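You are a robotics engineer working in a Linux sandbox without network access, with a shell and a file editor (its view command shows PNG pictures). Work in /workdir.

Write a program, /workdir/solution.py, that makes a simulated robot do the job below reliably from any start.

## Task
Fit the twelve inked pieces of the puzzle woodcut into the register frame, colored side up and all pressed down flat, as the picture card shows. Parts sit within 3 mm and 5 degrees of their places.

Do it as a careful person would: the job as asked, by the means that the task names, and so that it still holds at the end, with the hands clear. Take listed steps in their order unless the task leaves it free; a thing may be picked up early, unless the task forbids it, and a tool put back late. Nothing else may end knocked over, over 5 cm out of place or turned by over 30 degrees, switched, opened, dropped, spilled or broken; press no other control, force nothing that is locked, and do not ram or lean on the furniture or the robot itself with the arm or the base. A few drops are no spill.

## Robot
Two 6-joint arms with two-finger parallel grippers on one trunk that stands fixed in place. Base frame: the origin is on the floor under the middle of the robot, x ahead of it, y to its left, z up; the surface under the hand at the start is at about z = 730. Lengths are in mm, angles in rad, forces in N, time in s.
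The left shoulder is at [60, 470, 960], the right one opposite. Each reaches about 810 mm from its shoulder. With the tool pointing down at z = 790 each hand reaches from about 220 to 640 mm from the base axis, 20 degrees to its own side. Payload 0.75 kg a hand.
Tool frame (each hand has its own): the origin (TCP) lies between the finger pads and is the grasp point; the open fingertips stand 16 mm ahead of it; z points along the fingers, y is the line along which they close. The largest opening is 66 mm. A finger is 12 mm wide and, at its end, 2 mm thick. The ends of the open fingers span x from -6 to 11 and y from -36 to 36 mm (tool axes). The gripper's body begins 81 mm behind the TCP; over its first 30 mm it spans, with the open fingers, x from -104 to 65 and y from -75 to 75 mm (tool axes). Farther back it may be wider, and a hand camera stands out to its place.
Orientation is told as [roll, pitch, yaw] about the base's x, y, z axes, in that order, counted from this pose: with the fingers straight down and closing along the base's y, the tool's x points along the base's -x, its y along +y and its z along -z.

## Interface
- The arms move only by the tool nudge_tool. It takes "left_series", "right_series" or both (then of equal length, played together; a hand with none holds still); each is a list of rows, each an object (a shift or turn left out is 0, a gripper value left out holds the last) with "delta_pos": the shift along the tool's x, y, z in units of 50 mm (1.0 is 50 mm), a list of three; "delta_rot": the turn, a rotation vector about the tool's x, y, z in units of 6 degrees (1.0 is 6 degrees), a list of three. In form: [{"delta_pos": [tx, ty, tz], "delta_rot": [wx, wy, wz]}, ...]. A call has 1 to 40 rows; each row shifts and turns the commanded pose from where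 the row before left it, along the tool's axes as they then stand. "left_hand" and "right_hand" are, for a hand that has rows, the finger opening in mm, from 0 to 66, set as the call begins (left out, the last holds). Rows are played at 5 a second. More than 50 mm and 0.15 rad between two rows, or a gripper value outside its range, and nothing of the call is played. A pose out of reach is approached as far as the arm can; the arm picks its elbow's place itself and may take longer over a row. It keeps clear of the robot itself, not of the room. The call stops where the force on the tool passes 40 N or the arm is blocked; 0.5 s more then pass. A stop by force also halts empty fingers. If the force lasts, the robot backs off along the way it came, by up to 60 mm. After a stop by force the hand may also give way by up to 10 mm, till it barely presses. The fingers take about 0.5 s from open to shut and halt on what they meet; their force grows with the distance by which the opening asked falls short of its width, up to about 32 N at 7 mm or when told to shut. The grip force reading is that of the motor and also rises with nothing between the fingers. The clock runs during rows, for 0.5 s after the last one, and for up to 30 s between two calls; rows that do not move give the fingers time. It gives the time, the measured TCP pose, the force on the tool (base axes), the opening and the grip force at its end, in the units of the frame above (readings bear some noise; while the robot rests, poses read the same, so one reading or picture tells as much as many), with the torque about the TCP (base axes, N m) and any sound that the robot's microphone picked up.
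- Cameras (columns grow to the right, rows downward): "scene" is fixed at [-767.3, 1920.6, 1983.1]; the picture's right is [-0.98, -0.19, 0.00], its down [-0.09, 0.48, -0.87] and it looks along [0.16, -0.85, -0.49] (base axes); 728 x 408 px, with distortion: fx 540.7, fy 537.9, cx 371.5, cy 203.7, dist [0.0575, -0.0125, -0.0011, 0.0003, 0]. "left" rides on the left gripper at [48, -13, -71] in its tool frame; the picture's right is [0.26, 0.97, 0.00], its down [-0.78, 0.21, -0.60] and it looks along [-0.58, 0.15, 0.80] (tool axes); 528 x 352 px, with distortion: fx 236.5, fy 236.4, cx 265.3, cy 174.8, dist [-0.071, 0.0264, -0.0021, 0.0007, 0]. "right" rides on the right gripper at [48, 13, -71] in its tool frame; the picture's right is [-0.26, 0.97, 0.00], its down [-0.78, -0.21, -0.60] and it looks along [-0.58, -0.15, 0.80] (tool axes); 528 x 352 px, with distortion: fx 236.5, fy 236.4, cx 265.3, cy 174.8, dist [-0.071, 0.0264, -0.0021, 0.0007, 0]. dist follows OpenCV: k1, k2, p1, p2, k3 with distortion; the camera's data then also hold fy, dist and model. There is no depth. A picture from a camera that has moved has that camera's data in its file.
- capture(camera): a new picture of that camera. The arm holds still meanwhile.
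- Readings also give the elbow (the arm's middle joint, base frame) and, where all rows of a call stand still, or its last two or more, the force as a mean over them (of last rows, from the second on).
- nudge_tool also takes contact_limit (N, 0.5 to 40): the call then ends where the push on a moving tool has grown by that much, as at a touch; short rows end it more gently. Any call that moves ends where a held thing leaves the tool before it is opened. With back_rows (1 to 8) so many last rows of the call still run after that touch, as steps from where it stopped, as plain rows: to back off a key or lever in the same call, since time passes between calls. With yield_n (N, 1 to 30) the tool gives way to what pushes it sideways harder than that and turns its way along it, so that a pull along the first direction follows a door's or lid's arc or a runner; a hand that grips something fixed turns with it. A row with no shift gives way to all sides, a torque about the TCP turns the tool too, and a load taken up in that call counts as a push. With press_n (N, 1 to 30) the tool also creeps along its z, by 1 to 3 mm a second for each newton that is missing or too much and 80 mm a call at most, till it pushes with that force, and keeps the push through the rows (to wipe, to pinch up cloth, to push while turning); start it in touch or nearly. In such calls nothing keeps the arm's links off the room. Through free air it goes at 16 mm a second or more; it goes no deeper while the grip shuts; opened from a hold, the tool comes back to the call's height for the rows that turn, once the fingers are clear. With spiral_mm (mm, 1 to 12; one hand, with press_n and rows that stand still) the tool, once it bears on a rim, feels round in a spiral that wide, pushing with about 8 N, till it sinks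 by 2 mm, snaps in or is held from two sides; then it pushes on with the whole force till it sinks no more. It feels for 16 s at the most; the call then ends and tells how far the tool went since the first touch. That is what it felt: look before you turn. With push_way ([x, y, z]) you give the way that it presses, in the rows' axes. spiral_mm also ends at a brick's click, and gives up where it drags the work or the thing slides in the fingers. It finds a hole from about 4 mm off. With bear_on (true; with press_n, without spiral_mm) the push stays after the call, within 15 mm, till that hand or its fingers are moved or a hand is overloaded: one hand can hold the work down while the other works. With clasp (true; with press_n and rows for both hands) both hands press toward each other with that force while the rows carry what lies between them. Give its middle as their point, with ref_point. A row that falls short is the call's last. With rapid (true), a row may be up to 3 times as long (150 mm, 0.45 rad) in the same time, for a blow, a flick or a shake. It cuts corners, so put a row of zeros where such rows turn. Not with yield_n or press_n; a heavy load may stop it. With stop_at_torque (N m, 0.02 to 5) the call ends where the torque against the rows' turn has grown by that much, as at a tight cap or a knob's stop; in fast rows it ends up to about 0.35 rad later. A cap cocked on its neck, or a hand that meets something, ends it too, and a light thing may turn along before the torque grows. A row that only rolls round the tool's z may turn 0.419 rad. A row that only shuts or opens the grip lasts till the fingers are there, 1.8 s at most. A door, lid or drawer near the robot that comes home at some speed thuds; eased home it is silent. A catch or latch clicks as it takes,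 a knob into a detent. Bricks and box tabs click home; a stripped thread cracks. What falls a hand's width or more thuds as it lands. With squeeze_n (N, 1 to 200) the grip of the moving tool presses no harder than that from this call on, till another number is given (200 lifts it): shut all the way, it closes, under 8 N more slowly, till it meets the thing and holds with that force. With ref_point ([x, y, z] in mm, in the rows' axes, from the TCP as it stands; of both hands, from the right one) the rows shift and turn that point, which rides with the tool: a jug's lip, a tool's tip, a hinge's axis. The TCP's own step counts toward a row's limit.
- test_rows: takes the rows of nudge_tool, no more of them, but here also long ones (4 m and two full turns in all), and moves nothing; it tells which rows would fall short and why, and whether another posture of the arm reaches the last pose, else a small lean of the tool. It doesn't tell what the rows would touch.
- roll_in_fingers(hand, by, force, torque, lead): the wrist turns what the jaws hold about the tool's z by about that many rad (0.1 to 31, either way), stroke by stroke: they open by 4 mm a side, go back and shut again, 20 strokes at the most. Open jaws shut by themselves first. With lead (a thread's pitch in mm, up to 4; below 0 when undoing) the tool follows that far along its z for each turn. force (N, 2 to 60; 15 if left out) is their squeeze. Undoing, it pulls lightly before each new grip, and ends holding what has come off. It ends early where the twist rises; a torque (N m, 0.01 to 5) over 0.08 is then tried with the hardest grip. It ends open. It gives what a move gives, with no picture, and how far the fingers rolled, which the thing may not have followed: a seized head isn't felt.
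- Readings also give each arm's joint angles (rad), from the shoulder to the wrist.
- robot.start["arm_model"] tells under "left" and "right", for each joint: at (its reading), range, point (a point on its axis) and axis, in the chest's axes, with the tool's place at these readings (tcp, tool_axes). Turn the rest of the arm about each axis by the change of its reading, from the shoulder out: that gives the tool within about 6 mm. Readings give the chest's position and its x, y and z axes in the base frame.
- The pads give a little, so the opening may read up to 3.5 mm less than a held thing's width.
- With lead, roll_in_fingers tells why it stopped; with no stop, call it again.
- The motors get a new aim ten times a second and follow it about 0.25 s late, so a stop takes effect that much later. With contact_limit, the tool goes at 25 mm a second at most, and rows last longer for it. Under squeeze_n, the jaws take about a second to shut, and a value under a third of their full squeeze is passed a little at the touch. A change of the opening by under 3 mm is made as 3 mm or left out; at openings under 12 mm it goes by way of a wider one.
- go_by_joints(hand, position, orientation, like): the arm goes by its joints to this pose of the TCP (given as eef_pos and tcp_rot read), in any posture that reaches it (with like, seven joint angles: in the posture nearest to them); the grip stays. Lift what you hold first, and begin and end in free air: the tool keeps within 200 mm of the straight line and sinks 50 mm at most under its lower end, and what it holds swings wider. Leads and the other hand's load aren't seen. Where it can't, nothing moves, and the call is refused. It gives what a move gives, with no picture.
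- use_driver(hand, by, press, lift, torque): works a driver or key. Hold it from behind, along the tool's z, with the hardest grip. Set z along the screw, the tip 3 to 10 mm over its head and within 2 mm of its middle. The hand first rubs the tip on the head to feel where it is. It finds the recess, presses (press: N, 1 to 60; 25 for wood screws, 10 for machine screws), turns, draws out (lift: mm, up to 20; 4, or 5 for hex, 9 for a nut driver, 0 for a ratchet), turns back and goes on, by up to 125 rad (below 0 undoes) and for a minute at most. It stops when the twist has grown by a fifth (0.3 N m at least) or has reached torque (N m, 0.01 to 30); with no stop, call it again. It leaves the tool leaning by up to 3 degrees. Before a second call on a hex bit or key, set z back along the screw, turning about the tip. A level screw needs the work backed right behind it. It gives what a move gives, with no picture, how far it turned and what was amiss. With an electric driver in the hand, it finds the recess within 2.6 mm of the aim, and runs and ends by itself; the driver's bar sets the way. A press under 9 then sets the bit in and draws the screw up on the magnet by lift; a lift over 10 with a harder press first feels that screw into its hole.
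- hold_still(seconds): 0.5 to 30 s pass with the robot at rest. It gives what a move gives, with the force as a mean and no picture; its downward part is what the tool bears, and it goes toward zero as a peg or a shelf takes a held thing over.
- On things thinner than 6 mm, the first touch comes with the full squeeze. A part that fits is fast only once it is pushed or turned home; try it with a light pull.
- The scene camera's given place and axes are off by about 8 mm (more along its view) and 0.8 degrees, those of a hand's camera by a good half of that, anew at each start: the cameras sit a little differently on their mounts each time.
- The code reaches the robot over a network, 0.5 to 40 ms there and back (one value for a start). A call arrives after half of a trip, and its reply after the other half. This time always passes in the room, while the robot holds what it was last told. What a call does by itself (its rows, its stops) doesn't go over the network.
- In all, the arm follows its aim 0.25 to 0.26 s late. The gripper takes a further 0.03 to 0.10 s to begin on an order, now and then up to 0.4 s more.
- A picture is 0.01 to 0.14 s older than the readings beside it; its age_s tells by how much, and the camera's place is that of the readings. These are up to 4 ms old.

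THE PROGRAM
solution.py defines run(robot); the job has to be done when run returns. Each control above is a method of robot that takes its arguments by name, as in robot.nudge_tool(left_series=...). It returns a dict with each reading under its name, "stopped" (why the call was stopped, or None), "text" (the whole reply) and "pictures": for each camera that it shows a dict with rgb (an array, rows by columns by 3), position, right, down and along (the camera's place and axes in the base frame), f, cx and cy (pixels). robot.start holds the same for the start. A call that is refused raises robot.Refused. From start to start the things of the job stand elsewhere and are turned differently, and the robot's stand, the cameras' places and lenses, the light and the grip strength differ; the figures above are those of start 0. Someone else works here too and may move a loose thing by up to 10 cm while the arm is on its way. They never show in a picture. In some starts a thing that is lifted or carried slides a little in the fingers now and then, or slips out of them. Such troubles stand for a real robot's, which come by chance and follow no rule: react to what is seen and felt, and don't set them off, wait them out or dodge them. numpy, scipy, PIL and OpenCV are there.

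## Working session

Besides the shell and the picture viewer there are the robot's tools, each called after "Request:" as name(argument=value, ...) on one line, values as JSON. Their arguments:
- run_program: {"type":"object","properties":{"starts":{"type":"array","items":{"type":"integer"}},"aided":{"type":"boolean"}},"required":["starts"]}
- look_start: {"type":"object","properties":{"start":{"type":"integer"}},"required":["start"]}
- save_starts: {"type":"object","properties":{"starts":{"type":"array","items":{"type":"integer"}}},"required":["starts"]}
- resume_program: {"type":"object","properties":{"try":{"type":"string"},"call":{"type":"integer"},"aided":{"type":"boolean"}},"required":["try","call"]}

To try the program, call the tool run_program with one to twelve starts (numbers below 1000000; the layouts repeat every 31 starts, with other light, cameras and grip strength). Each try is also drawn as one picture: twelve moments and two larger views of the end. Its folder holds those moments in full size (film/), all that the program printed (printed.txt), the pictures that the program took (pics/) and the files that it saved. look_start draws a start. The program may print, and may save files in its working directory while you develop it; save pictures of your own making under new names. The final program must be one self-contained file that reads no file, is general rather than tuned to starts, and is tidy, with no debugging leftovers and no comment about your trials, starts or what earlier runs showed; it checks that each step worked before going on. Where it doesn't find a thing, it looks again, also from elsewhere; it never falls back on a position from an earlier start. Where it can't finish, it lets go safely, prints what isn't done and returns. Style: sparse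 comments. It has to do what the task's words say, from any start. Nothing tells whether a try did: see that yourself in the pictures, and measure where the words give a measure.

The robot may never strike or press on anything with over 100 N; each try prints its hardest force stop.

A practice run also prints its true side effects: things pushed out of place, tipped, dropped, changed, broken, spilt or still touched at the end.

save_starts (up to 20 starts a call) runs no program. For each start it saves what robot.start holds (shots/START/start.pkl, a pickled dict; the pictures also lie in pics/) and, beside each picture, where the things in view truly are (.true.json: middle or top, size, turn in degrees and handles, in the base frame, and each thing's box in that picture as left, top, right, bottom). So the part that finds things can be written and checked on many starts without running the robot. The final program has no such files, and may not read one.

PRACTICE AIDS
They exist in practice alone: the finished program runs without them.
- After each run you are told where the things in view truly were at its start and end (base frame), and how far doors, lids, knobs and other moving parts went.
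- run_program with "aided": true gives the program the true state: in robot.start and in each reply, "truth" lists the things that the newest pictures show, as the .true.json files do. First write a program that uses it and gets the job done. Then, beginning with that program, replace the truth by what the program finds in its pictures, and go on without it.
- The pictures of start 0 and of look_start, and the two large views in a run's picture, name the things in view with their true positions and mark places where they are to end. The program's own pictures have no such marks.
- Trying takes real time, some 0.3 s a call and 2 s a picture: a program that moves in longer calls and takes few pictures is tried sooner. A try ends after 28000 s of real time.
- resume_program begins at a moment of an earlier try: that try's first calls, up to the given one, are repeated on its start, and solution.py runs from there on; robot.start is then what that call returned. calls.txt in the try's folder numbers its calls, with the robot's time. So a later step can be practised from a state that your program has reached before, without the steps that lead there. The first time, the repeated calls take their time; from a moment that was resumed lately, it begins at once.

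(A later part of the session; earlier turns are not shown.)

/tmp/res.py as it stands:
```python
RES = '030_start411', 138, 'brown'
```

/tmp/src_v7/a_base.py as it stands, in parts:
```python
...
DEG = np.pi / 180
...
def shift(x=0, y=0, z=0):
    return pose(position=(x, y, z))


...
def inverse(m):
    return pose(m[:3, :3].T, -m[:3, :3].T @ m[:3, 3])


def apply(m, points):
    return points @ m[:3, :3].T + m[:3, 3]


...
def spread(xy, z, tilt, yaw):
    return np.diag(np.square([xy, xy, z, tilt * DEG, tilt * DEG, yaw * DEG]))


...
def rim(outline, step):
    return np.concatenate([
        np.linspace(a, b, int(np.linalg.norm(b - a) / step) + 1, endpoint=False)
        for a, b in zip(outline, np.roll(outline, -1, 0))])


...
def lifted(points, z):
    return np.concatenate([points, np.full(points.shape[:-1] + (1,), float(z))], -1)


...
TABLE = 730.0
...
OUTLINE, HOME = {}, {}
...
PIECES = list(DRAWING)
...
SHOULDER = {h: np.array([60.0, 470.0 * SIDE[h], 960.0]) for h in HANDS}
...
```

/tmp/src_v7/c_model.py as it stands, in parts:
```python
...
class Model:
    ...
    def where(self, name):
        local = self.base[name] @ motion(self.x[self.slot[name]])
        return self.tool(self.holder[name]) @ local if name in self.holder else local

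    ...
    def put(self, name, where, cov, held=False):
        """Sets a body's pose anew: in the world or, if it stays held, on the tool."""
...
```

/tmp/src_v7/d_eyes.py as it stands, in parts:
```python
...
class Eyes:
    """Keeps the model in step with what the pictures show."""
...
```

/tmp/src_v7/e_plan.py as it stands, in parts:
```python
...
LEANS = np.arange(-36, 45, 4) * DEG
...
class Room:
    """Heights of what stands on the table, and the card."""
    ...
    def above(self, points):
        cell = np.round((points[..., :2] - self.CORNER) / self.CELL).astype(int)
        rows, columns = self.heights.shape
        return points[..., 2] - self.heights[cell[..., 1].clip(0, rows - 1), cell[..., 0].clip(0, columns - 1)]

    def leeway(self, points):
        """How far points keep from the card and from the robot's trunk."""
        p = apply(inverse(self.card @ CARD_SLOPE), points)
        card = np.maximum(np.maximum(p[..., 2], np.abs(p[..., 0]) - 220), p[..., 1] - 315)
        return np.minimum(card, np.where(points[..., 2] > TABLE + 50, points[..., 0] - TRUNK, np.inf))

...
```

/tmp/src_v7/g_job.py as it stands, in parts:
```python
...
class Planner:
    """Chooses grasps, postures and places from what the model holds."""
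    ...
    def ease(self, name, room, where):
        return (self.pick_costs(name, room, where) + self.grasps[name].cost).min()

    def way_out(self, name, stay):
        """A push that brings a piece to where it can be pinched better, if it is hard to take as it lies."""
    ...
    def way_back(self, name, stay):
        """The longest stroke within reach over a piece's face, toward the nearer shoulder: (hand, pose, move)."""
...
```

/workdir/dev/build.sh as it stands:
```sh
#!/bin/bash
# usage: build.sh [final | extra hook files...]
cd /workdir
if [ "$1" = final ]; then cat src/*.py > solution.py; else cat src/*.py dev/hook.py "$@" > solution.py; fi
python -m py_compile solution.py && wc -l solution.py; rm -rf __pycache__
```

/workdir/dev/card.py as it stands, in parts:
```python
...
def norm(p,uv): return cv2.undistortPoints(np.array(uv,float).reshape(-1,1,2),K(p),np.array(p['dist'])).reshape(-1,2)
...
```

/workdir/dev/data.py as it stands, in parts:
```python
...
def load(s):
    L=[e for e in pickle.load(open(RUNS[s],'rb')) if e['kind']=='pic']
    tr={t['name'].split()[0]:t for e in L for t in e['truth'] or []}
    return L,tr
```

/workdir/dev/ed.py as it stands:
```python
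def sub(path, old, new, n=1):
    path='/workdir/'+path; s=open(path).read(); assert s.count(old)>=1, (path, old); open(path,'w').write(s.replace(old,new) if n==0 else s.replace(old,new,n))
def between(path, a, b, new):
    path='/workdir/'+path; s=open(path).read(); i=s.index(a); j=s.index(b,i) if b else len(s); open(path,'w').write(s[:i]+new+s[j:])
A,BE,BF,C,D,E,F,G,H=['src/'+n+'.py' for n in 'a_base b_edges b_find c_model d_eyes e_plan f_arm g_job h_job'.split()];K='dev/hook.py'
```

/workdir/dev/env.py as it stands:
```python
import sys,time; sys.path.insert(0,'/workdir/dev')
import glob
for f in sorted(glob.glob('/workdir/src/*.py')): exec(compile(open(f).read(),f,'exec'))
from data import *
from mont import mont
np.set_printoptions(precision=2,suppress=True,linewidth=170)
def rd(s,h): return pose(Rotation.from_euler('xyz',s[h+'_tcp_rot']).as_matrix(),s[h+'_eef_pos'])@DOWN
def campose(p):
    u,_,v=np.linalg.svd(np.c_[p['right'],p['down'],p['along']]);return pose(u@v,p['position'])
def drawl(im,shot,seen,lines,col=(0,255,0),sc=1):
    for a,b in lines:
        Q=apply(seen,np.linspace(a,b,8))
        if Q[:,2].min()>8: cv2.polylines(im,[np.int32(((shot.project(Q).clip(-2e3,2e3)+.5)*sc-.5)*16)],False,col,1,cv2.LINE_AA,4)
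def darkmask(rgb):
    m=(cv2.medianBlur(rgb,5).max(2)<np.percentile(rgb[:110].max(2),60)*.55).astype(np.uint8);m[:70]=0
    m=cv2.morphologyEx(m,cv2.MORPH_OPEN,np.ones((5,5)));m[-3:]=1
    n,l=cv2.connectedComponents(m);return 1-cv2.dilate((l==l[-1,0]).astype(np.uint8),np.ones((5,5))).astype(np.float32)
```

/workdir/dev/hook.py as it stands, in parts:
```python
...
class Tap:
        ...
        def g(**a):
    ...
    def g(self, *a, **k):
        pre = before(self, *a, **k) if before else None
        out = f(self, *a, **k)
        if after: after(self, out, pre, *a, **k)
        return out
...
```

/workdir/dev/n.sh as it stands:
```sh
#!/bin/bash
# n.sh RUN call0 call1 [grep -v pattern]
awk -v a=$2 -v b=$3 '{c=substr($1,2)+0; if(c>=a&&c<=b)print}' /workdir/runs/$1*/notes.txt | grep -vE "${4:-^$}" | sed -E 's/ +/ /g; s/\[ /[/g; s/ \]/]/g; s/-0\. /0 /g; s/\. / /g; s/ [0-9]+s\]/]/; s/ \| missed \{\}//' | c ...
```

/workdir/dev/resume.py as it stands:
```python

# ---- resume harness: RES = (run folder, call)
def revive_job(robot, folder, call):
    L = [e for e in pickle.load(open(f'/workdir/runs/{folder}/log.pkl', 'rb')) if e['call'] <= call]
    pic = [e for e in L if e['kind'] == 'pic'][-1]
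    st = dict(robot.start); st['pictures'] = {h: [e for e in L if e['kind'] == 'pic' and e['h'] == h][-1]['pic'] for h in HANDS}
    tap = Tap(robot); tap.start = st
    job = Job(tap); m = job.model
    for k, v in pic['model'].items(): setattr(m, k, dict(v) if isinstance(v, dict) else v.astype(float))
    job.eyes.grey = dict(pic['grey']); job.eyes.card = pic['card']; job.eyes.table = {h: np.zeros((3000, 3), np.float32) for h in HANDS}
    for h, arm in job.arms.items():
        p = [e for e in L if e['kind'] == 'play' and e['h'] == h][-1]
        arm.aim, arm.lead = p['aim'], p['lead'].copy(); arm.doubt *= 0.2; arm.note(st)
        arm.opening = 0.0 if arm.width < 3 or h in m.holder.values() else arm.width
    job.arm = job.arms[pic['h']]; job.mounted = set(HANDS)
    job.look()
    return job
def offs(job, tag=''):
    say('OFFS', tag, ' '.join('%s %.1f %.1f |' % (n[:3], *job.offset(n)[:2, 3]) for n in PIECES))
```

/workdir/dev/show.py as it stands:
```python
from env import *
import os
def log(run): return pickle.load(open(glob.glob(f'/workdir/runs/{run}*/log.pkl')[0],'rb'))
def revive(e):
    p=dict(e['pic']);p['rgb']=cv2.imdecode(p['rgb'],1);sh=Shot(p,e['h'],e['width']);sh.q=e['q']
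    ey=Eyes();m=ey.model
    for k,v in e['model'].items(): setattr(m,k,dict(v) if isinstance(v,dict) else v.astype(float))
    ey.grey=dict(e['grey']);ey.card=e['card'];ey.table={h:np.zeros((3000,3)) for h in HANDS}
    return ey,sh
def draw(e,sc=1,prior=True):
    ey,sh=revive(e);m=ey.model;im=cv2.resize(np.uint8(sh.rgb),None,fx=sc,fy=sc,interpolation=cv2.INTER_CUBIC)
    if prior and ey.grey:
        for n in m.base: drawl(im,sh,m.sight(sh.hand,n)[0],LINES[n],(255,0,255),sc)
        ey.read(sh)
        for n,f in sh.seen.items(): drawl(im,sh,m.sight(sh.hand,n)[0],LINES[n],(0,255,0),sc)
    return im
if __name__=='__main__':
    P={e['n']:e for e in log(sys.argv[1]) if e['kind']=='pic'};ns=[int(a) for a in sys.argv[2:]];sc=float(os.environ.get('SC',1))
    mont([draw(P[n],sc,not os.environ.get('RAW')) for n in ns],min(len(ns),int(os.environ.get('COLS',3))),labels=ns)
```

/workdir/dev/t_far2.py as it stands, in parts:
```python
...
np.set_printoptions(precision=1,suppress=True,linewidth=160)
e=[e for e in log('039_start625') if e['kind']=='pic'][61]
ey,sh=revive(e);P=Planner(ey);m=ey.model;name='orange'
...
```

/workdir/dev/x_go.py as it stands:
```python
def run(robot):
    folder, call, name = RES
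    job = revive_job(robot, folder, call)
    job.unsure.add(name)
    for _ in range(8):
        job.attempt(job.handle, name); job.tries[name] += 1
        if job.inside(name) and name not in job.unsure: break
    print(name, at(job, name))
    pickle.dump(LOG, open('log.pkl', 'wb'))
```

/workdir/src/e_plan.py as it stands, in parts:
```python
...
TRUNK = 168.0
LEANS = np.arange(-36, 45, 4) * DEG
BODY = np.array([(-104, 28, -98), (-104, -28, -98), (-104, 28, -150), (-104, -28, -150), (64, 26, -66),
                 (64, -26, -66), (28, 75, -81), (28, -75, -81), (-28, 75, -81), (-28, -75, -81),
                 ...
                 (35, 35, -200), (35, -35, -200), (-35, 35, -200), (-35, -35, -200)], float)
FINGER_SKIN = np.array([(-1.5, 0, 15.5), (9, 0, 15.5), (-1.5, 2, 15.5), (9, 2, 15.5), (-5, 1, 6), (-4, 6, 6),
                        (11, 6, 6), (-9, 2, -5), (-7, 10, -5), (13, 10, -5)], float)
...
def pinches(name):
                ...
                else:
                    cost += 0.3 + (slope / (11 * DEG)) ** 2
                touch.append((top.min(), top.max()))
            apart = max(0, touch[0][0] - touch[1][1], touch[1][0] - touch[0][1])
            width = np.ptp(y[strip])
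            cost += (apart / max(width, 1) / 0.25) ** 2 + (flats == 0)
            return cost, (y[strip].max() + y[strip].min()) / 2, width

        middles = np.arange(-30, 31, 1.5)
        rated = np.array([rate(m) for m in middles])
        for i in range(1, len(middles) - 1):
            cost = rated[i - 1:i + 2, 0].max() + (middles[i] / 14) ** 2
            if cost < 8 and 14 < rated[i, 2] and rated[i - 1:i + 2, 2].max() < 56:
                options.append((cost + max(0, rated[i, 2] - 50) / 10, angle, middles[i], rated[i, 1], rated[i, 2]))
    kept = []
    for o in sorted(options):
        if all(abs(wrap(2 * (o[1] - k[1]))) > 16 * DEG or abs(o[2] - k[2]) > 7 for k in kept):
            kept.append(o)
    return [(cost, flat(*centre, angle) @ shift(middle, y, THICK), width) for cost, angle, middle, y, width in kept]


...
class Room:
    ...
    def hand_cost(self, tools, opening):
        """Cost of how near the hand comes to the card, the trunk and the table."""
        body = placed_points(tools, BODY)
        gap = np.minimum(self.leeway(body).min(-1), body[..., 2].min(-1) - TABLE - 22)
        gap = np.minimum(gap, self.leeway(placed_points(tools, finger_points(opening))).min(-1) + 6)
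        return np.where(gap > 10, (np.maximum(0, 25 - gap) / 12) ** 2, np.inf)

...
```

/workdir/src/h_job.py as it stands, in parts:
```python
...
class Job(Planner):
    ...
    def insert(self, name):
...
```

```bash
cd /workdir/dev; export OMP_NUM_THREADS=1 OPENBLAS_NUM_THREADS=1; cat > mk_far.py <<'EOF'
from show import *
import copy
rng=np.random.default_rng(1);cases=[];total=0;done=set();Ds=[]
for d in sorted(glob.glob('/workdir/runs/0[23]*'))[::-1]:
    lay=int(d.split('start')[1])%31
    if lay in done or not os.path.exists(d+'/log.pkl'): continue
    P=[e for e in pickle.load(open(d+'/log.pkl','rb')) if e['kind']=='pic']
    if len(P)<100: continue
    e=P[20];ey,sh=revive(e);m=ey.model
    if len(m.base)<13 or ey.card is None: continue
    done.add(lay);st=dict(model=e['model'],card=e['card'])
    for n in PIECES:
        room=Room(ey,n,0)
        for _ in range(25):
            a=rng.uniform(0,7*np.pi*2/7);w=shift(*rng.uniform(40,100)*np.array([np.cos(a),np.sin(a),0]))@m.where(n)
            F=apply(w,lifted(rim(OUTLINE[n],4),0))
            p=apply(inverse(ey.card),F)
            if room.above(F).min()<-3 or ((p[:,1]>0)&(np.abs(p[:,0])<212)).any(): continue
            total+=1;D=min(np.linalg.norm((w[:3,3]-s)[:2]) for s in SHOULDER.values());Ds.append(D)
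            if D>685: cases.append((lay,st,n,w,D))
print(len(done),total,len(cases),{t:round(np.mean(np.array(Ds)>t),4) for t in (685,700,715,730,745,760,775)})
pickle.dump((total,cases),open('far.pkl','wb'))
EOF
python mk_far.py
cat > t_far3.py <<'EOF'
from show import *
total,cases=pickle.load(open('far.pkl','rb'))
ey=Eyes();P=Planner(ey);m=ey.model;res=[]
for lay,st,n,w,D in cases:
    for k,v in st['model'].items(): setattr(m,k,dict(v) if isinstance(v,dict) else v.astype(float))
    ey.card=st['card'];m.put(n,w,spread(1,0,0,1))
    r='G'
    if not np.isfinite(P.ease(n,Room(ey,n),w)):
        r='s'
        if not P.way_out(n,'left'):
            try: r='d%d'%np.linalg.norm(P.way_back(n,'left')[2])
            except Trouble: r='-'
    res.append((D,r))
for a in range(685,800,15): print(a,' '.join(sorted(r for D,r in res if a<=D<a+15)))
print({k:round(v/total,4) for k,v in Counter(r[0] for D,r in res).items()})
EOF
time python t_far3.py
```

```text
20 4213 171 {685: np.float64(0.0406), 700: np.float64(0.0242), 715: np.float64(0.0135), 730: np.float64(0.0059), 745: np.float64(0.0017), 760: np.float64(0.0002), 775: np.float64(0.0)}
685 G G G G G G G G G G G G G G G G G G G G G G G G G G G G G G G G G G G G G G G G G G G G G G G G G G G G G G G G G G G G d25 d26 d26 d29 s s s s s
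700 G G G G G G G G G G G G G G G G G G G G G G G G G G G G G G G G G G G G G G d25 d28 d29 d29 s s s
715 - G G G G G G G G G G G G d11 d11 d13 d14 d17 d18 d18 d20 d20 d20 d20 d21 d22 d23 d25 d26 d30 s s
730 - - G G G d10 d11 d13 d14 d15 d17 d19 d20 d20 d3 d6 d7 d9
745 - - - - - -
760 -
775 
790 
{'G': 0.0268, 'd': 0.009, '-': 0.0024, 's': 0.0024}
real	4m50.260s
user	4m44.797s
sys	0m5.370s
```

```bash
cd /workdir; python - <<'EOF'
import sys; sys.path.insert(0,'/workdir/dev')
from ed import *
sub(E,'LEANS = np.arange(-36, 45, 4) * DEG','LEANS = np.arange(-36, 49, 4) * DEG')
sub(E,'''        gap = np.minimum(self.leeway(body).min(-1), body[..., 2].min(-1) - TABLE - 22)
''','''        gap = np.minimum(self.leeway(body).min(-1), body[..., 2].min(-1) - TABLE - 10)
''')
EOF
cd dev;  export OMP_NUM_THREADS=1 OPENBLAS_NUM_THREADS=1; cat > t_far4.py <<'EOF'
from show import *
total,cases=pickle.load(open('far.pkl','rb'))
ey=Eyes();P=Planner(ey);m=ey.model;res=[]
e=[e for e in log('039_start625') if e['kind']=='pic'][61];f=[e for e in log('036') if e['kind']=='pic'][2]
cases=cases+[(0,x,n,revive(x)[0].model.where(n),D) for x,n,D in ((e,'orange',790),(f,'brown',805))]
for lay,st,n,w,D in cases:
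    for k,v in st['model'].items(): setattr(m,k,dict(v) if isinstance(v,dict) else v.astype(float))
    ey.card=st['card'];m.put(n,w,spread(1,0,0,1))
    res.append((D,P.ease(n,Room(ey,n),w)))
for a in range(685,810,15): print(a,sum(np.isfinite(r) for D,r in res if a<=D<a+15),'of',sum(a<=D<a+15 for D,r in res),np.sort([r for D,r in res if a<=D<a+15 and r<99]).round().astype(int)[::3])
print(sum(len(g.cost) for g in P.grasps.values())/2/len(LEANS))
EOF
python t_far4.py; cd ..; python - <<'EOF'
import sys; sys.path.insert(0,'/workdir/dev')
from ed import *
sub(E,'middles = np.arange(-30, 31, 1.5)','middles = np.arange(-36, 37, 1.5)')
sub(E,'if cost < 8 and 14 <','if cost < 14 and 10 <')
EOF
cd dev; python t_far4.py
```

```text
685 63 of 69 [ 1  2  3  3  3  4  4  4  5  5  6  6  6  6  7  7  7  8  9  9 13]
700 42 of 45 [ 3  4  4  6  7  8  8  9  9 10 11 11 12 14]
715 21 of 32 [ 5  6  8 10 12 13 15]
730 7 of 18 [10 12 14]
745 2 of 6 [15]
760 0 of 1 []
775 0 of 0 []
790 1 of 1 [19]
805 0 of 1 []
211.0
685 68 of 69 [ 1  2  3  3  3  4  4  4  5  5  6  6  6  6  7  7  7  8  9  9 10 14 19]
700 43 of 45 [ 3  4  4  6  7  8  8  8  9 10 11 11 12 13 19]
715 24 of 32 [ 5  6  8 10 12 13 15 16]
730 10 of 18 [10 12 14 31]
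745 3 of 6 [15]
760 0 of 1 []
775 0 of 0 []
790 1 of 1 [18]
805 0 of 1 []
365.0
```

```bash
cd /workdir; python - <<'EOF'
import sys; sys.path.insert(0,'/workdir/dev')
from ed import *
sub(E,'middles = np.arange(-36, 37, 1.5)','middles = np.arange(-30, 31, 1.5)')
sub(E,'if cost < 14 and 10 <','if cost < 8 and 14 <')
sub(E,'''        gap = np.minimum(self.leeway(body).min(-1), body[..., 2].min(-1) - TABLE - 10)
''','''        gap = np.min([self.leeway(body), body[..., 2] - TABLE - 10, self.above(body) - 4], (0, -1))
''')
between(E,'BODY = np.array(','FINGER_SKIN','''BODY = np.array([(x, side * y, z) for side in (1, -1) for x, y, z in (
    (-104, 28, -98), (-104, 9, -98), (-104, 28, -150), (64, 26, -66), (64, 9, -66), (28, 75, -81), (-28, 75, -81),
    (28, 60, -45), (-28, 55, -50), (35, 35, -200), (-35, 35, -200))], float)
''')
EOF
cd dev;  export OMP_NUM_THREADS=1 OPENBLAS_NUM_THREADS=1; python t_far4.py; cd ..; echo "RES = '039_start625', 170, 'orange'" > /tmp/res.py; dev/build.sh dev/resume.py /tmp/res.py dev/x_go.py
```

```text
685 61 of 69 [ 1  2  3  3  3  4  4  4  5  5  6  6  6  6  7  7  7  8  9 10 17]
700 42 of 45 [ 3  4  4  6  7  8  9  9 10 11 12 12 14 18]
715 19 of 32 [ 5  6  8 12 14 15 20]
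730 4 of 18 [10 17]
745 2 of 6 [15]
760 0 of 1 []
775 0 of 0 []
790 1 of 1 [19]
805 0 of 1 []
211.0
2285 solution.py
```

Request:
resume_program(try="039_start625", call=170, aided=true)

```text
start 625: the program ran to its end; ended at 365 s after 39 calls; force stops 0; side effects: none; picture: runs/041_start625/film.png
truly, at the start (base frame, mm): grey woodcut piece middle [538.0, 381.0, 739.0], turned -114.0 degrees; blue woodcut piece middle [460.0, 312.0, 739.0], turned 116.0 degrees; teal woodcut piece middle [547.0, -108.0, 739.0], turned -89.0 degrees; green woodcut piece middle [582.0, -269.0, 739.0], turned -146.0 degrees; brown woodcut piece middle [431.0, -299.0, 739.0], turned 25.0 degrees; yellow woodcut piece middle [355.0, 79.0, 739.0], turned 2.0 degrees; white woodcut piece middle [468.0, -208.0, 739.0], turned 164.0 degrees; pink woodcut piece middle [319.0, -240.0, 739.0], turned 148.0 degrees; red woodcut piece middle [542.0, 469.0, 739.0], turned -99.0 degrees; black woodcut piece middle [369.0, -112.0, 739.0], turned -165.0 degrees; purple woodcut piece middle [574.0, 248.0, 739.0], turned -81.0 degrees; orange woodcut piece middle [721.0, 335.0, 739.0], turned -110.0 degrees
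truly, at the end (base frame, mm): grey woodcut piece middle [431.0, 153.0, 748.0], turned -90.0 degrees; blue woodcut piece middle [424.0, 90.0, 748.0], turned -90.0 degrees; teal woodcut piece middle [437.0, 28.0, 748.0], turned -89.0 degrees; green woodcut piece middle [459.0, 140.0, 748.0], turned -93.0 degrees; brown woodcut piece middle [448.0, 77.0, 748.0], turned -89.0 degrees; yellow woodcut piece middle [355.0, 79.0, 739.0], turned 2.0 degrees; white woodcut piece middle [468.0, -208.0, 739.0], turned 164.0 degrees; pink woodcut piece middle [319.0, -240.0, 739.0], turned 148.0 degrees; red woodcut piece middle [542.0, 469.0, 739.0], turned -99.0 degrees; black woodcut piece middle [369.0, -112.0, 739.0], turned -165.0 degrees; purple woodcut piece middle [574.0, 248.0, 739.0], turned -81.0 degrees; orange woodcut piece middle [521.0, 38.0, 748.0], turned -90.0 degrees; picture card middle [799.0, -26.0, 863.0], turned -73.0 degrees
orange off [ 0.7  0.6  0.  -0.   0.   0.2]
```

```bash
cd /workdir; dev/n.sh 041 0 22 "xxx" | cut -c1-140; dev/n.sh 039_start623 40 60 "travel|look" | cut -c1-150;  dev/n.sh 039_start623 100 141 "travel|look|refit" | cut -c1-150
```

```text
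[1 p1] look left seen | missed {'orange': 1.0}
[2 p1] travel left err [0.4 0.8 0.3] q [0.22, 0.87, 0.97, -0.03, 0.86, -0.05]
[3 p2] look left seen | missed {'orange': 1.0}
[3 p2] SPOT orange True at [785.1 275 730 0 0 -107.6] true [788 272 739.] yaw -108.0 tilt 0
[3 p2] located orange at [785.1 275 730 0 0 -107.6] true [788 272 739.] yaw -108.0 tilt 0
[3 p2] PLAN orange left g 241 cost 9.8 w 53.2 lean 48 at [785.1 275 730 0 0 -107.6] stage [608.8 351.7]
[4 p2] travel left err [0.6 -1.6 2.1] q [0.29, 1.09, 0.85, 0.03, 0.33, -0.08]
[5 p3] look left seen orange
[5 p3] place orange at [785 275.6 730 0 0 -107.7] true [788 272 739.] yaw -108.0 tilt 0
[6 p3] slide by [-0.8 2.3 -32.4] err [0.9 0.8 0.5] F [-4.6, 1.0, 1.9]
[7 p3] slide C by [-0.9 -0.8 -14.5] err [0.8 1.3 0.1] F [-8.9, 1.5, 2.6]
[8 p3] grip 0 -> 52.0 27.1
[9 p3] slide by [0 0 40.] err [-0.7 -0.3 -1.2] F [9.7, -2.9, -4.9]
[10 p4] look left seen
[10 p4] refit orange True
[10 p4] hold orange change [0.6 1 0.5 0.8 -0.2 -1.3] at [785 274.5 769.3 0.4 -0.9 -109.3] true [788 271 778.] yaw -109.0 tilt 0
[11 p4] travel left err [-0.9 0.9 -0.5] q [-0.08, 0.93, 1.18, 0.82, 1.23, -2.01]
[12 p5] look left seen
[12 p5] refit orange True
[12 p5] hold orange change [-0.1 0.5 -0.1 -0.5 0.3 0.2] at [608 352.2 769.2 0.2 1.1 -179.7] true [611 349 778.] yaw -180.0 tilt 1
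[13 p5] slide by [1 -0.3 -29.4] err [-0.9 -0.1 -0.3] F [-5.0, -0.5, 2.0]
[14 p5] slide C by [0.9 0.1 -9.7] err [-0.2 0 0.2] F [-6.1, -0.6, 3.0]
[14 p5] letting orange at [608.6 351.8 730.1 -0.1 -0.5 179.8]
[16 p5] grip 62.0 -> 62.1 0.0
[17 p5] slide by [0 0 38.] err [0.1 0.1 0.5] F [7.6, 0.5, -3.2]
[18 p6] look left seen orange
[18 p6] RELEASED orange at [609.4 351.6 730 0 0 -179.6] true [611 349 739.] yaw -180.0 tilt 0
[18 p6] PLAN orange left g 25 cost 2.7 w 53.2 lean -24 at [609.4 351.6 730 0 0 -179.6] stage None
[19 p6] travel left err [0.4 0.5 -1.1] q [0.06, 0.85, 1.16, 0.4, 1.12, 1.43]
[20 p7] look left seen red orange
[20 p7] place orange at [608.9 351.4 730 -0.1 0 -179.6] true [611 349 739.] yaw -180.0 tilt 0
[21 p7] slide by [-0.7 -0.6 -28.9] err [0.2 0.5 -0.3] F [0.5, -0.1, 2.0]
[22 p7] slide C by [-0.2 -0.5 -13.7] err [0.3 0.5 -0.4] F [-4.2, -0.4, 1.8]
[41 p18] grip 66 -> 65.9 0.2
[43 p19] grip 0 -> 0.0 23.2
[44 p20] SURVEY: missing []
[44 p20] PLAN grey left g 9 cost 0.6 w 34.7 lean 0 at [466.4 139 730 0 0 -139.1] stage None
[47 p21] place grey at [465.9 139.1 730 0 0 -138.9] true [473 137 739.] yaw -139.0 tilt 0
[48 p21] slide by [0 0 -28.3] err [-0.8 0.6 -0.4] F [0.7, -0.2, 1.2]
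[49 p21] slide C by [0.8 -0.6 -13.6] err [-0.5 0.3 -1.1] F [-5.1, 2.3, 2.1]
[50 p21] grip 0 -> 33.5 29.8
[51 p21] slide by [0 0 40.] err [0.8 -0.3 1.] F [0.2, -0.6, -3.5]
[52 p22] hold grey change [0.1 -0.1 0.3 0.4 0.2 -0.] at [466.6 138.8 771.3 0.6 -0.8 -139.] true [473 137 780.] yaw -139.0 tilt 1
[53 p22] !! stopped in row 15 (left hand): the held thing left the tool; the commanded pose is now the measured one []
[53 p22] TROUBLE stopped in row 15 (left hand): the held thing left the tool; the commanded pose is now the measured one
[57 p23] refit grey False
[57 p23] refit grey True
[57 p23] find_tipped grey True
[57 p23] SPOT grey True off [2.5 11.2 4.5 -7.7 7.6 -25.8] true [394 49 751.] yaw -116.0 tilt 12
[57 p23] located grey off [2.5 11.2 4.5 -7.7 7.6 -25.8] true [394 49 751.] yaw -116.0 tilt 12
[57 p23] PLAN grey left g 31 cost 0.7 w 34.7 lean 4 off [2.5 11.2 4.5 -7.7 7.6 -25.8] stage None
[60 p24] place grey off [1.8 11.6 3 -8.1 8.9 -25.8] true [394 49 751.] yaw -116.0 tilt 12
[100 p38] find_tipped teal True
[100 p38] SPOT teal True at [606.2 -52.7 730 0 0 161.6] true [612 -55 739.] yaw 161.0 tilt 0
[100 p38] MOVED teal at [606.2 -52.7 730 0 0 161.6] true [612 -55 739.] yaw 161.0 tilt 0
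[100 p38] PLAN teal right g 925 cost 7.0 w 49.5 lean -32 at [606.2 -52.7 730 0 0 161.6] stage [514.2 -168.3]
[102 p39] place teal at [606.3 -52.7 730 0 0 161.4] true [612 -55 739.] yaw 161.0 tilt 0
[103 p39] slide by [0.7 0.5 -23.2] err [1.4 0.6 -0.7] F [-0.8, -0.9, 1.6]
[104 p39] slide C by [-1.4 -0.6 -13.3] err [1.9 0.8 0.5] F [-1.3, -1.0, 2.0]
[105 p39] grip 0 -> 43.2 29.9
[105 p39] TROUBLE the grip is wrong
[106 p39] grip 55.2 -> 55.1 0.1
[107 p39] slide by [0 0 44.3] err [1.6 1.9 -2.5] F [6.7, 4.0, -2.0]
[109 p40] SPOT teal True at [613.1 -43.4 730 0 0 162.8] true [619 -46 739.] yaw 163.0 tilt 0
[109 p40] located teal at [613.1 -43.4 730 0 0 162.8] true [619 -46 739.] yaw 163.0 tilt 0
[109 p40] PLAN teal right g 1093 cost 8.2 w 50.1 lean -32 at [613.1 -43.4 730 0 0 162.8] stage [514.2 -168.3]
[111 p41] place teal at [613.1 -43.4 730 0 0 163.1] true [619 -46 739.] yaw 163.0 tilt 0
[112 p41] slide by [-0.2 -2.2 -29.6] err [2.6 2.7 1.2] F [-2.0, -1.3, 1.2]
[113 p41] slide C by [-2.6 -2.7 -15.2] err [3.1 1.7 2.8] F [1.4, 0.7, 1.8]
[114 p41] slide C by [-3.1 -1.7 -5.6] err [3.7 2.8 5.5] F [3.0, 2.6, 0.8]
[115 p41] slide C by [-3.7 -2.8 -5.7] err [1.3 1 2.] F [1.9, 1.2, -0.7]
[116 p41] grip 0 -> 46.1 29.7
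[117 p41] slide by [0 0 40.] err [-1.3 -0.4 -7.3] F [1.9, 1.8, -3.7]
[118 p42] hold teal change [-1.7 -4.2 0.3 -1.2 -0.3 -9.] at [614.3 -40.2 762.7 1.2 -0.9 154.5] true [620 -43 772.] yaw 154.0 tilt 1
[121 p43] hold teal change [0 -0.4 0.1 0.8 0.2 -0.3] at [515 -166.8 770.2 0.8 0.7 60.1] true [520 -169 779.] yaw 60.0 tilt 1
[122 p43] slide by [-0.9 -1.4 -30.4] err [1 1.3 1.6] F [0.6, 2.3, 1.4]
[123 p43] slide C by [-1 -1.3 -11.6] err [-0.1 0.7 1.] F [-4.2, -4.0, 1.7]
[123 p43] letting teal at [514.1 -167.4 730.8 0.5 0.1 60.2]
[125 p43] grip 56.1 -> 56.2 0.1
[126 p43] slide by [0 0 38.] err [0.4 1.1 -2.2] F [4.4, 3.9, -2.4]
[127 p44] RELEASED teal at [514.6 -165.8 730 0 0 60.6] true [520 -168 739.] yaw 60.0 tilt 0
[127 p44] PLAN teal right g 9 cost 0.0 w 49.2 lean 0 at [514.6 -165.8 730 0 0 60.6] stage None
[128 p44] slide by [0 0 9.] err [-1.2 0.5 -1.8] F [-0.1, -0.2, -3.1]
[130 p45] place teal at [514.8 -166 730 0 0 60.6] true [520 -168 739.] yaw 60.0 tilt 0
[131 p45] slide by [-1.4 -0.5 -30.8] err [2.8 1.3 1.8] F [2.1, 1.2, 1.9]
[132 p45] slide C by [-2.8 -1.3 -15.8] err [1.9 0.5 1.9] F [1.3, 0.3, 1.6]
[133 p45] slide C by [-1.9 -0.5 -3.9] err [1.2 0.2 0.8] F [-0.4, -0.9, 0.9]
[134 p45] grip 0 -> 48.2 29.6
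[135 p45] slide by [0 0 40.] err [0.6 0.4 -1.9] F [0.8, 0.1, -3.8]
[136 p46] hold teal change [-0.3 -1.1 -0.1 -0.1 0.2 -0.1] at [516.2 -166.4 768 -0.2 0.4 60.5] true [521 -169 777.] yaw 60.0 tilt 0
[137 p46] !! stopped in row 29 (right hand): the held thing left the tool; the commanded pose is now the measured one []
[137 p46] TROUBLE stopped in row 29 (right hand): the held thing left the tool; the commanded pose is now the measured one
[141 p47] find_tipped teal True
[141 p47] SPOT teal True off [5.6 11.3 4.6 -1 -11 25.6] true [398 -76 752.] yaw -64.0 tilt 11
[141 p47] located teal off [5.6 11.3 4.6 -1 -11 25.6] true [398 -76 752.] yaw -64.0 tilt 11
[141 p47] PLAN teal right g 30 cost 0.0 w 49.2 lean 0 off [5.6 11.3 4.6 -1 -11 25.6] stage None
```

```bash
cd /workdir; dev/build.sh; cp -r src /tmp/src_v8; cat src/b_edges.py src/b_find.py; awk 'length>120{print FILENAME": "FNR": "length}' src/*.py; python -m pyflakes --version 2>/dev/null
```

```text
2256 solution.py


# ---------------------------------------------------------------- pictures and edges

NEAR = 150  # Within this distance of the camera, things lie in the hand's shadow.


class Shot:
    """One picture of a hand camera; `free` is 1 where the fingers hide nothing."""

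    def __init__(self, picture, hand, opening):
        self.hand, self.opening = hand, opening
        self.rgb = picture['rgb'].astype(np.float32)
        self.focal = np.array([picture['f'], picture['fy']])
        self.centre = np.array([picture['cx'], picture['cy']])
        self.dist = picture['dist']
        self.free = np.ones(self.rgb.shape[:2], np.float32)
        self.seen, self.missed = {}, {}

    def project(self, points):
        xy = points[..., :2] / np.maximum(points[..., 2:], 1)
        x, y = xy[..., 0], xy[..., 1]
        k1, k2, p1, p2 = self.dist[:4]
        r = np.minimum(x * x + y * y, 2.5)
        bent = xy * (1 + k1 * r + k2 * r * r)[..., None]
        bent += np.stack([2 * p1 * x * y + p2 * (r + 2 * x * x),
                          p1 * (r + 2 * y * y) + 2 * p2 * x * y], -1).clip(-0.05, 0.05)
        return np.where(points[..., 2:] > 5, bent * self.focal + self.centre, -1000)

    def sample(self, image, pixels):
        count = pixels[..., 0].size
        packed = np.pad(pixels.reshape(-1, 2), ((0, 256 - count % 256), (0, 0)))
        values = cv2.remap(image, packed.reshape(-1, 256, 2).astype(np.float32), None, cv2.INTER_LINEAR)
        return values.reshape((-1,) + image.shape[2:])[:count].reshape(pixels.shape[:-1] + image.shape[2:])

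    def colours(self, seen, points, free):
        """The visible ones of a body's points, and their colours."""
        pixels = self.project(apply(seen, points))
        visible = self.sample(free, pixels) > 0.99
        return points[visible], self.sample(self.rgb, pixels)[visible]


def shaded_ink(points, colours, places):
    """A face's main colour, as light, shadow and sheen make it at these places."""
    ink = np.median(colours, 0) + 1
    light = colours @ ink / (ink @ ink)
    stray = np.linalg.norm(colours - light[:, None] * ink, axis=1)
    smooth = plain = stray <= max(np.percentile(stray, 60), 12)
    x, y = np.r_[points, places][:, :2].T / 30
    terms, beyond = np.split(np.c_[x ** 0, x, y, x * x, x * y, y * y], [len(points)])
    for _ in range(3):
        field = np.linalg.lstsq(terms[smooth], colours[smooth], rcond=1e-3)[0]
        stray = np.linalg.norm(colours - terms @ field, axis=1)
        smooth = stray <= np.clip(2 * np.median(stray), 14, 30)
    plain = plain | smooth
    nearest = np.argsort(np.square(places[:, None] - points[plain]).sum(-1), axis=1)[:, :24]
    trend = (beyond - terms[plain][nearest].mean(1)) @ field
    return np.median(colours[plain][nearest], 1) + trend.clip(-20, 20)


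def segments(outline, z):
    corners = lifted(outline, z)
    return np.stack([corners, np.roll(corners, -1, 0)], 1)


def face_points(outline, z, step):
    points = grid(np.arange(-120, 120, step), np.arange(-120, 120, step)).reshape(-1, 2)
    return lifted(points[distance(outline, points) < -2.5], z)


LINES = {n: segments(OUTLINE[n], THICK) for n in PIECES}
LINES['frame'] = np.r_[segments(OUTER, RAIL), segments(INNER[::-1], RAIL)]
FACE = {n: face_points(OUTLINE[n], THICK, 3) for n in PIECES}
MIDDLE = {n: FACE[n].mean(0) for n in PIECES}
FACE['frame'] = lifted(np.r_[rim(grown(INNER, 7), 5), rim(grown(INNER, 13), 5)], RAIL)


class Edges:
    """Where a body's edges lie in a picture, searched `reach` pixels around a guess."""

    def __init__(self, shot, seen, lines, face, reach, free):
        runs = []
        for a, b in lines:
            length = np.linalg.norm(b - a)
            step = max(2.5, 6 * np.linalg.norm(apply(seen, (a + b) / 2)) / shot.focal[0])
            count = max(1, round(length / step))
            share = (0.7 + (np.arange(5 * count) + 0.5) / (5 * count) * (length - 1.4)) / length
            runs.append((a + share[:, None] * (b - a)).reshape(count, 5, 3))
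        runs = np.concatenate(runs)
        pixels = shot.project(apply(seen, runs))
        along = pixels[:, -1] - pixels[:, 0]
        length = np.linalg.norm(along, axis=1) + 1e-9
        out = np.c_[-along[:, 1], along[:, 0]] / length[:, None]
        steps = np.arange(-reach - 3, reach + 3.01, 0.5)
        probes = pixels[:, :, None] + steps[:, None] * out[:, None, None]
        profile = np.median(shot.sample(shot.rgb, probes), 1)
        clear = minimum_filter1d(shot.sample(free, probes).min(1), 9, axis=1)[:, 5:-5] > 0.99
        steps = steps[5:-5]

        near = np.linalg.norm(seen[:3, 3]) < NEAR
        ink = (shaded_ink(*face, runs[:, 2]) if near else np.median(face[1], 0)[None])[:, None]
        scale = 0.1 * ink.max(2) + 24
        inner = np.linalg.norm(profile[:, 1:-9] - ink, axis=2) / scale
        outer = np.linalg.norm(profile[:, 9:-1] - ink, axis=2) / scale
        slope = np.linalg.norm(profile[:, 7:-3] - profile[:, 3:-7], axis=2)
        merit = (np.minimum(slope, 50) * np.exp(-inner ** 2 - 0.5 * (steps / reach) ** 2)
                 * (outer > inner + 0.15) * clear)
        merit = merit[:, 1:-1] * (slope[:, 1:-1] >= np.maximum(slope[:, :-2], slope[:, 2:]))
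        i, j = np.arange(len(runs)), merit.argmax(1) + 1
        before, peak, after = slope[i, j - 1], slope[i, j], slope[i, j + 1]
        offset = steps[j] + 0.25 * (before - after) / np.minimum(before - 2 * peak + after, -1e-6)

        visible = clear[:, len(steps) // 2] & (length > 1)
        found = visible & (merit.max(1) > 5)
        self.total, self.visible, self.sides = len(runs), visible.sum(), out[visible]
        self.points, self.out = runs[found, 2], out[found]
        self.pixels = (pixels[:, 2] + offset[:, None] * out)[found]
        self.weight = np.minimum(1, length[found] / 5) * np.minimum(1, merit.max(1)[found] / 20)

    def misfit(self, shot, seen):
        return ((self.pixels - shot.project(apply(seen, self.points))) * self.out).sum(1)

    def support(self, shot, seen):
        """Share of the visible outline that has an edge right on it; less if one direction has few."""
        hits = np.exp(-0.5 * (self.misfit(shot, seen) / 0.7) ** 2)
        ways = np.array([np.cos(np.arange(8) * np.pi / 8), np.sin(np.arange(8) * np.pi / 8)])
        weakest = ((hits @ (self.out @ ways) ** 4 + 1) / (((self.sides @ ways) ** 4).sum(0) + 1.5)).min()
        return min(hits.sum() / max(self.visible, 1), weakest + 0.25)

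    def equations(self, shot, seen, slack=0.5, anchor=None):
        """Robust normal equations for a step in the body's own axes; blur may bias all edges alike."""
        misfit = self.misfit(shot, seen)
        push = np.stack([misfit - self.misfit(shot, seen @ shift(*d)) for d in 0.01 * np.eye(3)], 1) / 0.01
        rows = np.c_[push, np.cross(self.points, push), np.ones(len(push))]
        stray = misfit if anchor is None else self.misfit(shot, anchor)
        weight = self.weight / (1 + (stray / slack) ** 2) / 0.45 ** 2
        h, g = rows.T @ (rows * weight[:, None]), rows.T @ (weight * misfit)
        bias = h[:6, 6] / (h[6, 6] + 1 / 0.25 ** 2)
        return h[:6, :6] - np.outer(bias, h[6, :6]), g[:6] - bias * g[6]


def fit(shot, name, guess, cov, free, expected=None, reaches=(4, 3, 2, 2)):
    """Lays a body's outline on its edges. Gives its pose in the camera and the edges, or None."""
    seen = guess
    expected = guess if expected is None else expected
    for reach in reaches:
        face = shot.colours(seen, FACE[name], free)
        if len(face[0]) < 8:
            return None
        edges = Edges(shot, seen, LINES[name], face, reach, free)
        if len(edges.points) < 6:
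            return None
        for slack in (reach / 2, reach / 4, reach / 4):
            h, g = edges.equations(shot, seen, slack)
            back = twist(inverse(seen) @ expected)
            seen = seen @ motion(back + np.linalg.solve(np.eye(6) + cov @ h, cov @ (g - h @ back)))
    return seen, edges


# ---------------------------------------------------------------- fingers

# One finger in tool axes, with y counted from half the opening.
TIP = np.array([3.8, 0, 15.4])
FINGER_SOLIDS = [
    np.array([(8.9, 0, 15.4), (-1.2, -0.2, 15.4), (18, 23, -33), (-28, 7, -59), (11, 4, -34), (-5, 33, -75)]),
    np.array([(28, 7, -48), (26, 25, -45), (26, 7, -54), (29, 25, -53), (3, 4, -65), (20, 23, -80),
              (17, 10, -33), (22, 21, -39)])]
FINGER_EDGES = np.array([[(14.5, 12.1, -12), (8.9, 0.2, 15.4)], [(8.9, -0.05, 15.4), (-1.25, -0.15, 15.4)],
                         [(-1.25, -0.15, 15.4), (-13.45, 3.1, -20)]])


def finger_lines(opening):
    lines = FINGER_EDGES + (0, opening / 2, 0)
    return np.r_[lines, (lines * (1, -1, 1))[:, ::-1]]


def finger_mask(shot, lens, opening):
    mask = np.zeros(shot.rgb.shape[:2], np.uint8)
    for solid in FINGER_SOLIDS:
        for side in (1, -1):
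            p = apply(inverse(lens), (solid + (0, opening / 2, 0)) * (1, side, 1))
            pixels = p[:, :2] / np.maximum(p[:, 2:], 3) * shot.focal * 0.985 + shot.centre
            cv2.fillConvexPoly(mask, cv2.convexHull(np.int32(pixels.round())), 1)
    return mask


def piece_mask(shot, seen, name, foot=0):
    mask = np.zeros(shot.rgb.shape[:2], np.uint8)
    outline = rim(OUTLINE[name], 15)
    top, bottom = (np.int32(shot.project(apply(seen, lifted(outline, z))).round()) for z in (THICK, foot))
    if min(top.min(), bottom.min()) > -1000:
        cv2.fillPoly(mask, [top], 1)
        for side in np.stack([top, np.roll(top, 1, 0), np.roll(bottom, 1, 0), bottom], 1):
            cv2.fillConvexPoly(mask, side, 1)
    return mask


def beside(mask, margin=2):
    return 1 - cv2.dilate(mask, np.ones((2 * margin + 1,) * 2)).astype(np.float32)


def finger_edges(shot, lens):
    """Edges of the open fingers, from a first guess of the camera's place on the tool."""
    lines, seen = finger_lines(shot.opening), inverse(lens)
    dark = cv2.medianBlur(shot.rgb.max(2), 3) < 0.5 * np.percentile(shot.rgb[:100].max(2), 70)
    signed = np.where(dark, 1, -1).astype(np.float32)
    smooth = cv2.GaussianBlur(signed, (0, 0), 2)
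    points = np.concatenate([np.linspace(a, b, 8)[1:-1] for a, b in lines])
    ahead = np.concatenate([np.linspace(a, b, 8)[2:] for a, b in lines])
    for span, step in ((14, 2), (2, 0.5)):
        moves = np.stack(np.meshgrid(*[np.arange(-span, span + 0.1, step)] * 3), -1).reshape(-1, 1, 3)
        pixels = shot.project(apply(seen, points) + moves)
        along = shot.project(apply(seen, ahead) + moves) - pixels
        out = along[..., ::-1] * (-1, 1) / np.linalg.norm(along, axis=-1, keepdims=True)
        score = (shot.sample(smooth, pixels - 3 * out) - shot.sample(smooth, pixels + 3 * out)).sum(1)
        seen = pose(position=moves[score.argmax(), 0]) @ seen
    ink = np.median(shot.rgb[dark & (finger_mask(shot, inverse(seen), shot.opening) > 0)], 0)
    cov = adjoint(inverse(seen)) @ spread(2, 2, 0.5, 0.5) @ adjoint(inverse(seen)).T
    for reach in (4, 3, 2):
        edges = Edges(shot, seen, lines, (TIP[None], ink[None]), reach, np.ones_like(shot.free))
        for _ in range(3):
            h, g = edges.equations(shot, seen, reach / 3)
            seen = seen @ motion(np.linalg.solve(np.eye(6) + cov @ h, cov @ g))
    return seen, edges


# ---------------------------------------------------------------- finding things by colour

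# Hue (degrees), saturation and brightness, with the table's grey as white.
INKS = {
    'blue': ((205, 240), (0.28, 1), (0.6, 2)),
    'teal': ((155, 198), (0.25, 1), (0.6, 2)),
    'green': ((75, 135), (0.2, 1), (0.55, 2)),
    'yellow': ((46, 66), (0.38, 1), (0.95, 2)),
    'pink': ((292, 343), (0.16, 1), (0.9, 2)),
    'purple': ((250, 286), (0.26, 1), (0.6, 2)),
    'red': ((-10, 16), (0.3, 1), (0.93, 2)),
    'orange': ((22, 41), (0.54, 1), (1.0, 2)),
    'brown': ((0, 24), (0.17, 0.68), (0.42, 0.97)),
    'white': ((0, 360), (0, 0.15), (1.18, 2)),
    'black': ((0, 360), (0, 0.27), (0, 0.66)),
    'grey': ((0, 360), (0, 0.16), (0.68, 1.22)),
    'frame': ((15, 62), (0.13, 0.66), (0.55, 2)),
}


def ink_match(rgb, grey, name):
    """True where colours may be that body's."""
    hsv = cv2.cvtColor(np.float32(rgb / grey).reshape(1, -1, 3), cv2.COLOR_RGB2HSV)[0]
    (h0, h1), (s0, s1), (v0, v1) = INKS[name]
    h, s, v = hsv.T
    return (((h - h0) % 360 <= h1 - h0) & (s >= s0) & (s <= s1) & (v >= v0) & (v <= v1)).reshape(rgb.shape[:-1])


def table_grey(shot, camera):
    points = apply(inverse(camera), lifted(grid(np.arange(260, 640, 12), np.arange(-360, 620, 12)), TABLE))
    pixels = shot.project(points)
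    pixels = pixels[(shot.sample(shot.free, pixels) > 0.99) & (np.linalg.norm(points, axis=-1) < 520)]
    colours = shot.sample(shot.rgb, pixels)
    return colours[(np.ptp(colours, axis=1) < 0.22 * colours.max(1)) & (colours.max(1) > 70)]


def evidence(shot, grey, name):
    """+1 where the picture shows that body's ink, -1 where not. Grey is told from the table by its hatching."""
    match = ink_match(cv2.medianBlur(shot.rgb, 3), grey, name).astype(np.uint8)
    if name == 'grey':
        light = cv2.GaussianBlur(shot.rgb[..., 0] / grey[0], (0, 0), 0.6)
        lines = cv2.morphologyEx(light, cv2.MORPH_TOPHAT, np.ones((5, 5))) * match
        blueness = cv2.blur(np.clip((shot.rgb[..., 2] / grey[2] - light) * match, -0.02, 0.12), (5, 5))
        hatching = 90 * cv2.blur(np.minimum(lines, 0.12), (5, 5)) + 54 * blueness
        grain = np.median(np.r_[0, hatching[match * shot.free > 0]])
        return np.float32(np.where(match, np.clip(hatching - grain - 1.05, -1, 1), -1))
    if name in ('red', 'brown'):
        match = cv2.morphologyEx(match, cv2.MORPH_CLOSE, np.ones((5, 5)))
    return 2 * match.astype(np.float32) - 1


def stencil(outline, yaw, cell):
    half = int((np.linalg.norm(outline, axis=1).max() + 8) / cell) + 1
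    image = np.zeros((2 * half + 1,) * 2, np.uint8)
    corners = apply(turn(2, yaw), lifted(outline, 0))[:, :2] / cell + half
    cv2.fillPoly(image, [np.int32(corners * 16)], 1, shift=4)
    ring = cv2.dilate(image, cv2.getStructuringElement(cv2.MORPH_ELLIPSE, (7, 7))) - image
    return np.float32(image / image.sum() - 0.7 * (ring / ring.sum()))


def stands(name):
    """Poses in which a piece stands on its side or leans steeply, its face toward x and over the origin."""
    hull, middle = cv2.convexHull(np.float32(OUTLINE[name]))[:, 0], MIDDLE[name]
    for a, b, out in zip(hull, np.roll(hull, -1, 0), normals(hull)):
        if (middle[:2] - a) @ (b - a) > 0 > (middle[:2] - b) @ (b - a):
            for tilt in (90, 70, 50):
                m = turn(1, tilt * DEG) @ turn(2, -np.arctan2(out[1], out[0])) @ shift(*-a)
                yield shift(*-apply(m, middle)[:2]) @ m


def standing_candidates(shot, camera, name, signs, places):
    """Best poses of a piece that stands on its side at one of these places."""
    def inked(points):
        return shot.sample(signs, shot.project(apply(inverse(camera), points))).mean(-1)

    face, ring, found = FACE[name][::3], lifted(rim(grown(OUTLINE[name], 3), 6), THICK), []
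    for stand in stands(name):
        spots = places[inked(places[:, None] + apply(stand, face) * (0, 0, 1)) > 0.3]
        for yaw in ALL_YAWS:
            m = turn(2, yaw) @ stand
            facing = spots[(camera[:3, 3] - spots) @ m[:3, 2] > 40, None]
            if len(facing):
                score = inked(facing + apply(m, face)) - 0.7 * inked(facing + apply(m, ring))
                found.append((score.max(), shift(*facing[score.argmax(), 0]) @ m))
    return [m for score, m in sorted(found, key=lambda one: -one[0])[:4] if score > 0.6]


def candidates(shot, camera, name, signs, z, centre, radius, yaws, least=0.6):
    """Best level poses of a body, with its foot at height z, in a map of its colour."""
    outline, cell, top = (OUTER, 4.0, RAIL) if name == 'frame' else (OUTLINE[name], 1.5, THICK)
    size = np.linalg.norm(outline, axis=1).max()

    def seen_from_above(middle, reach, step):
        steps = np.arange(-reach, reach + step, step)
        places = grid(steps + middle[0], steps + middle[1])
        points = apply(inverse(camera), lifted(places, z + top))
        near = np.linalg.norm(points, axis=-1) < 2.6 * (camera[2, 3] - z) + 40
        return places, shot.sample(signs, shot.project(points)) * near

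    places, plan = seen_from_above(centre, radius + size, 5.0)
    plan = cv2.GaussianBlur(np.maximum(plan, 0), (0, 0), size / 15)
    plan -= 0.7 * cv2.GaussianBlur(plan, (0, 0), size / 5)
    plan[np.linalg.norm(places - centre, axis=-1) > radius + size / 2] = 0
    found = []
    for _ in range(3):
        peak = np.unravel_index(plan.argmax(), plan.shape)
        if plan[peak] < 0.07:
            break
        plan[np.linalg.norm(places - places[peak], axis=-1) < size] = 0
        spots, patch = seen_from_above(places[peak], 1.5 * size + 12, cell)
        for yaw in yaws:
            shape = stencil(outline, yaw, cell)
            _, score, _, (i, j) = cv2.minMaxLoc(cv2.matchTemplate(patch, shape, cv2.TM_CCORR))
            found.append((score, *spots[j + len(shape) // 2, i + len(shape) // 2], yaw))
    best = []
    for score, x, y, yaw in sorted(found, reverse=True):
        distinct = all(abs(wrap(yaw - yaw_of(m))) > 0.35 or np.hypot(x - m[0, 3], y - m[1, 3]) > size / 2 for m in best)
        if score > max(least, max(found)[0] - 0.3) and distinct and len(best) < 4:
            best.append(flat(x, y, yaw, z))
    return best
src/d_eyes.py: 274: 121
src/g_job.py: 48: 122
src/h_job.py: 191: 125
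```

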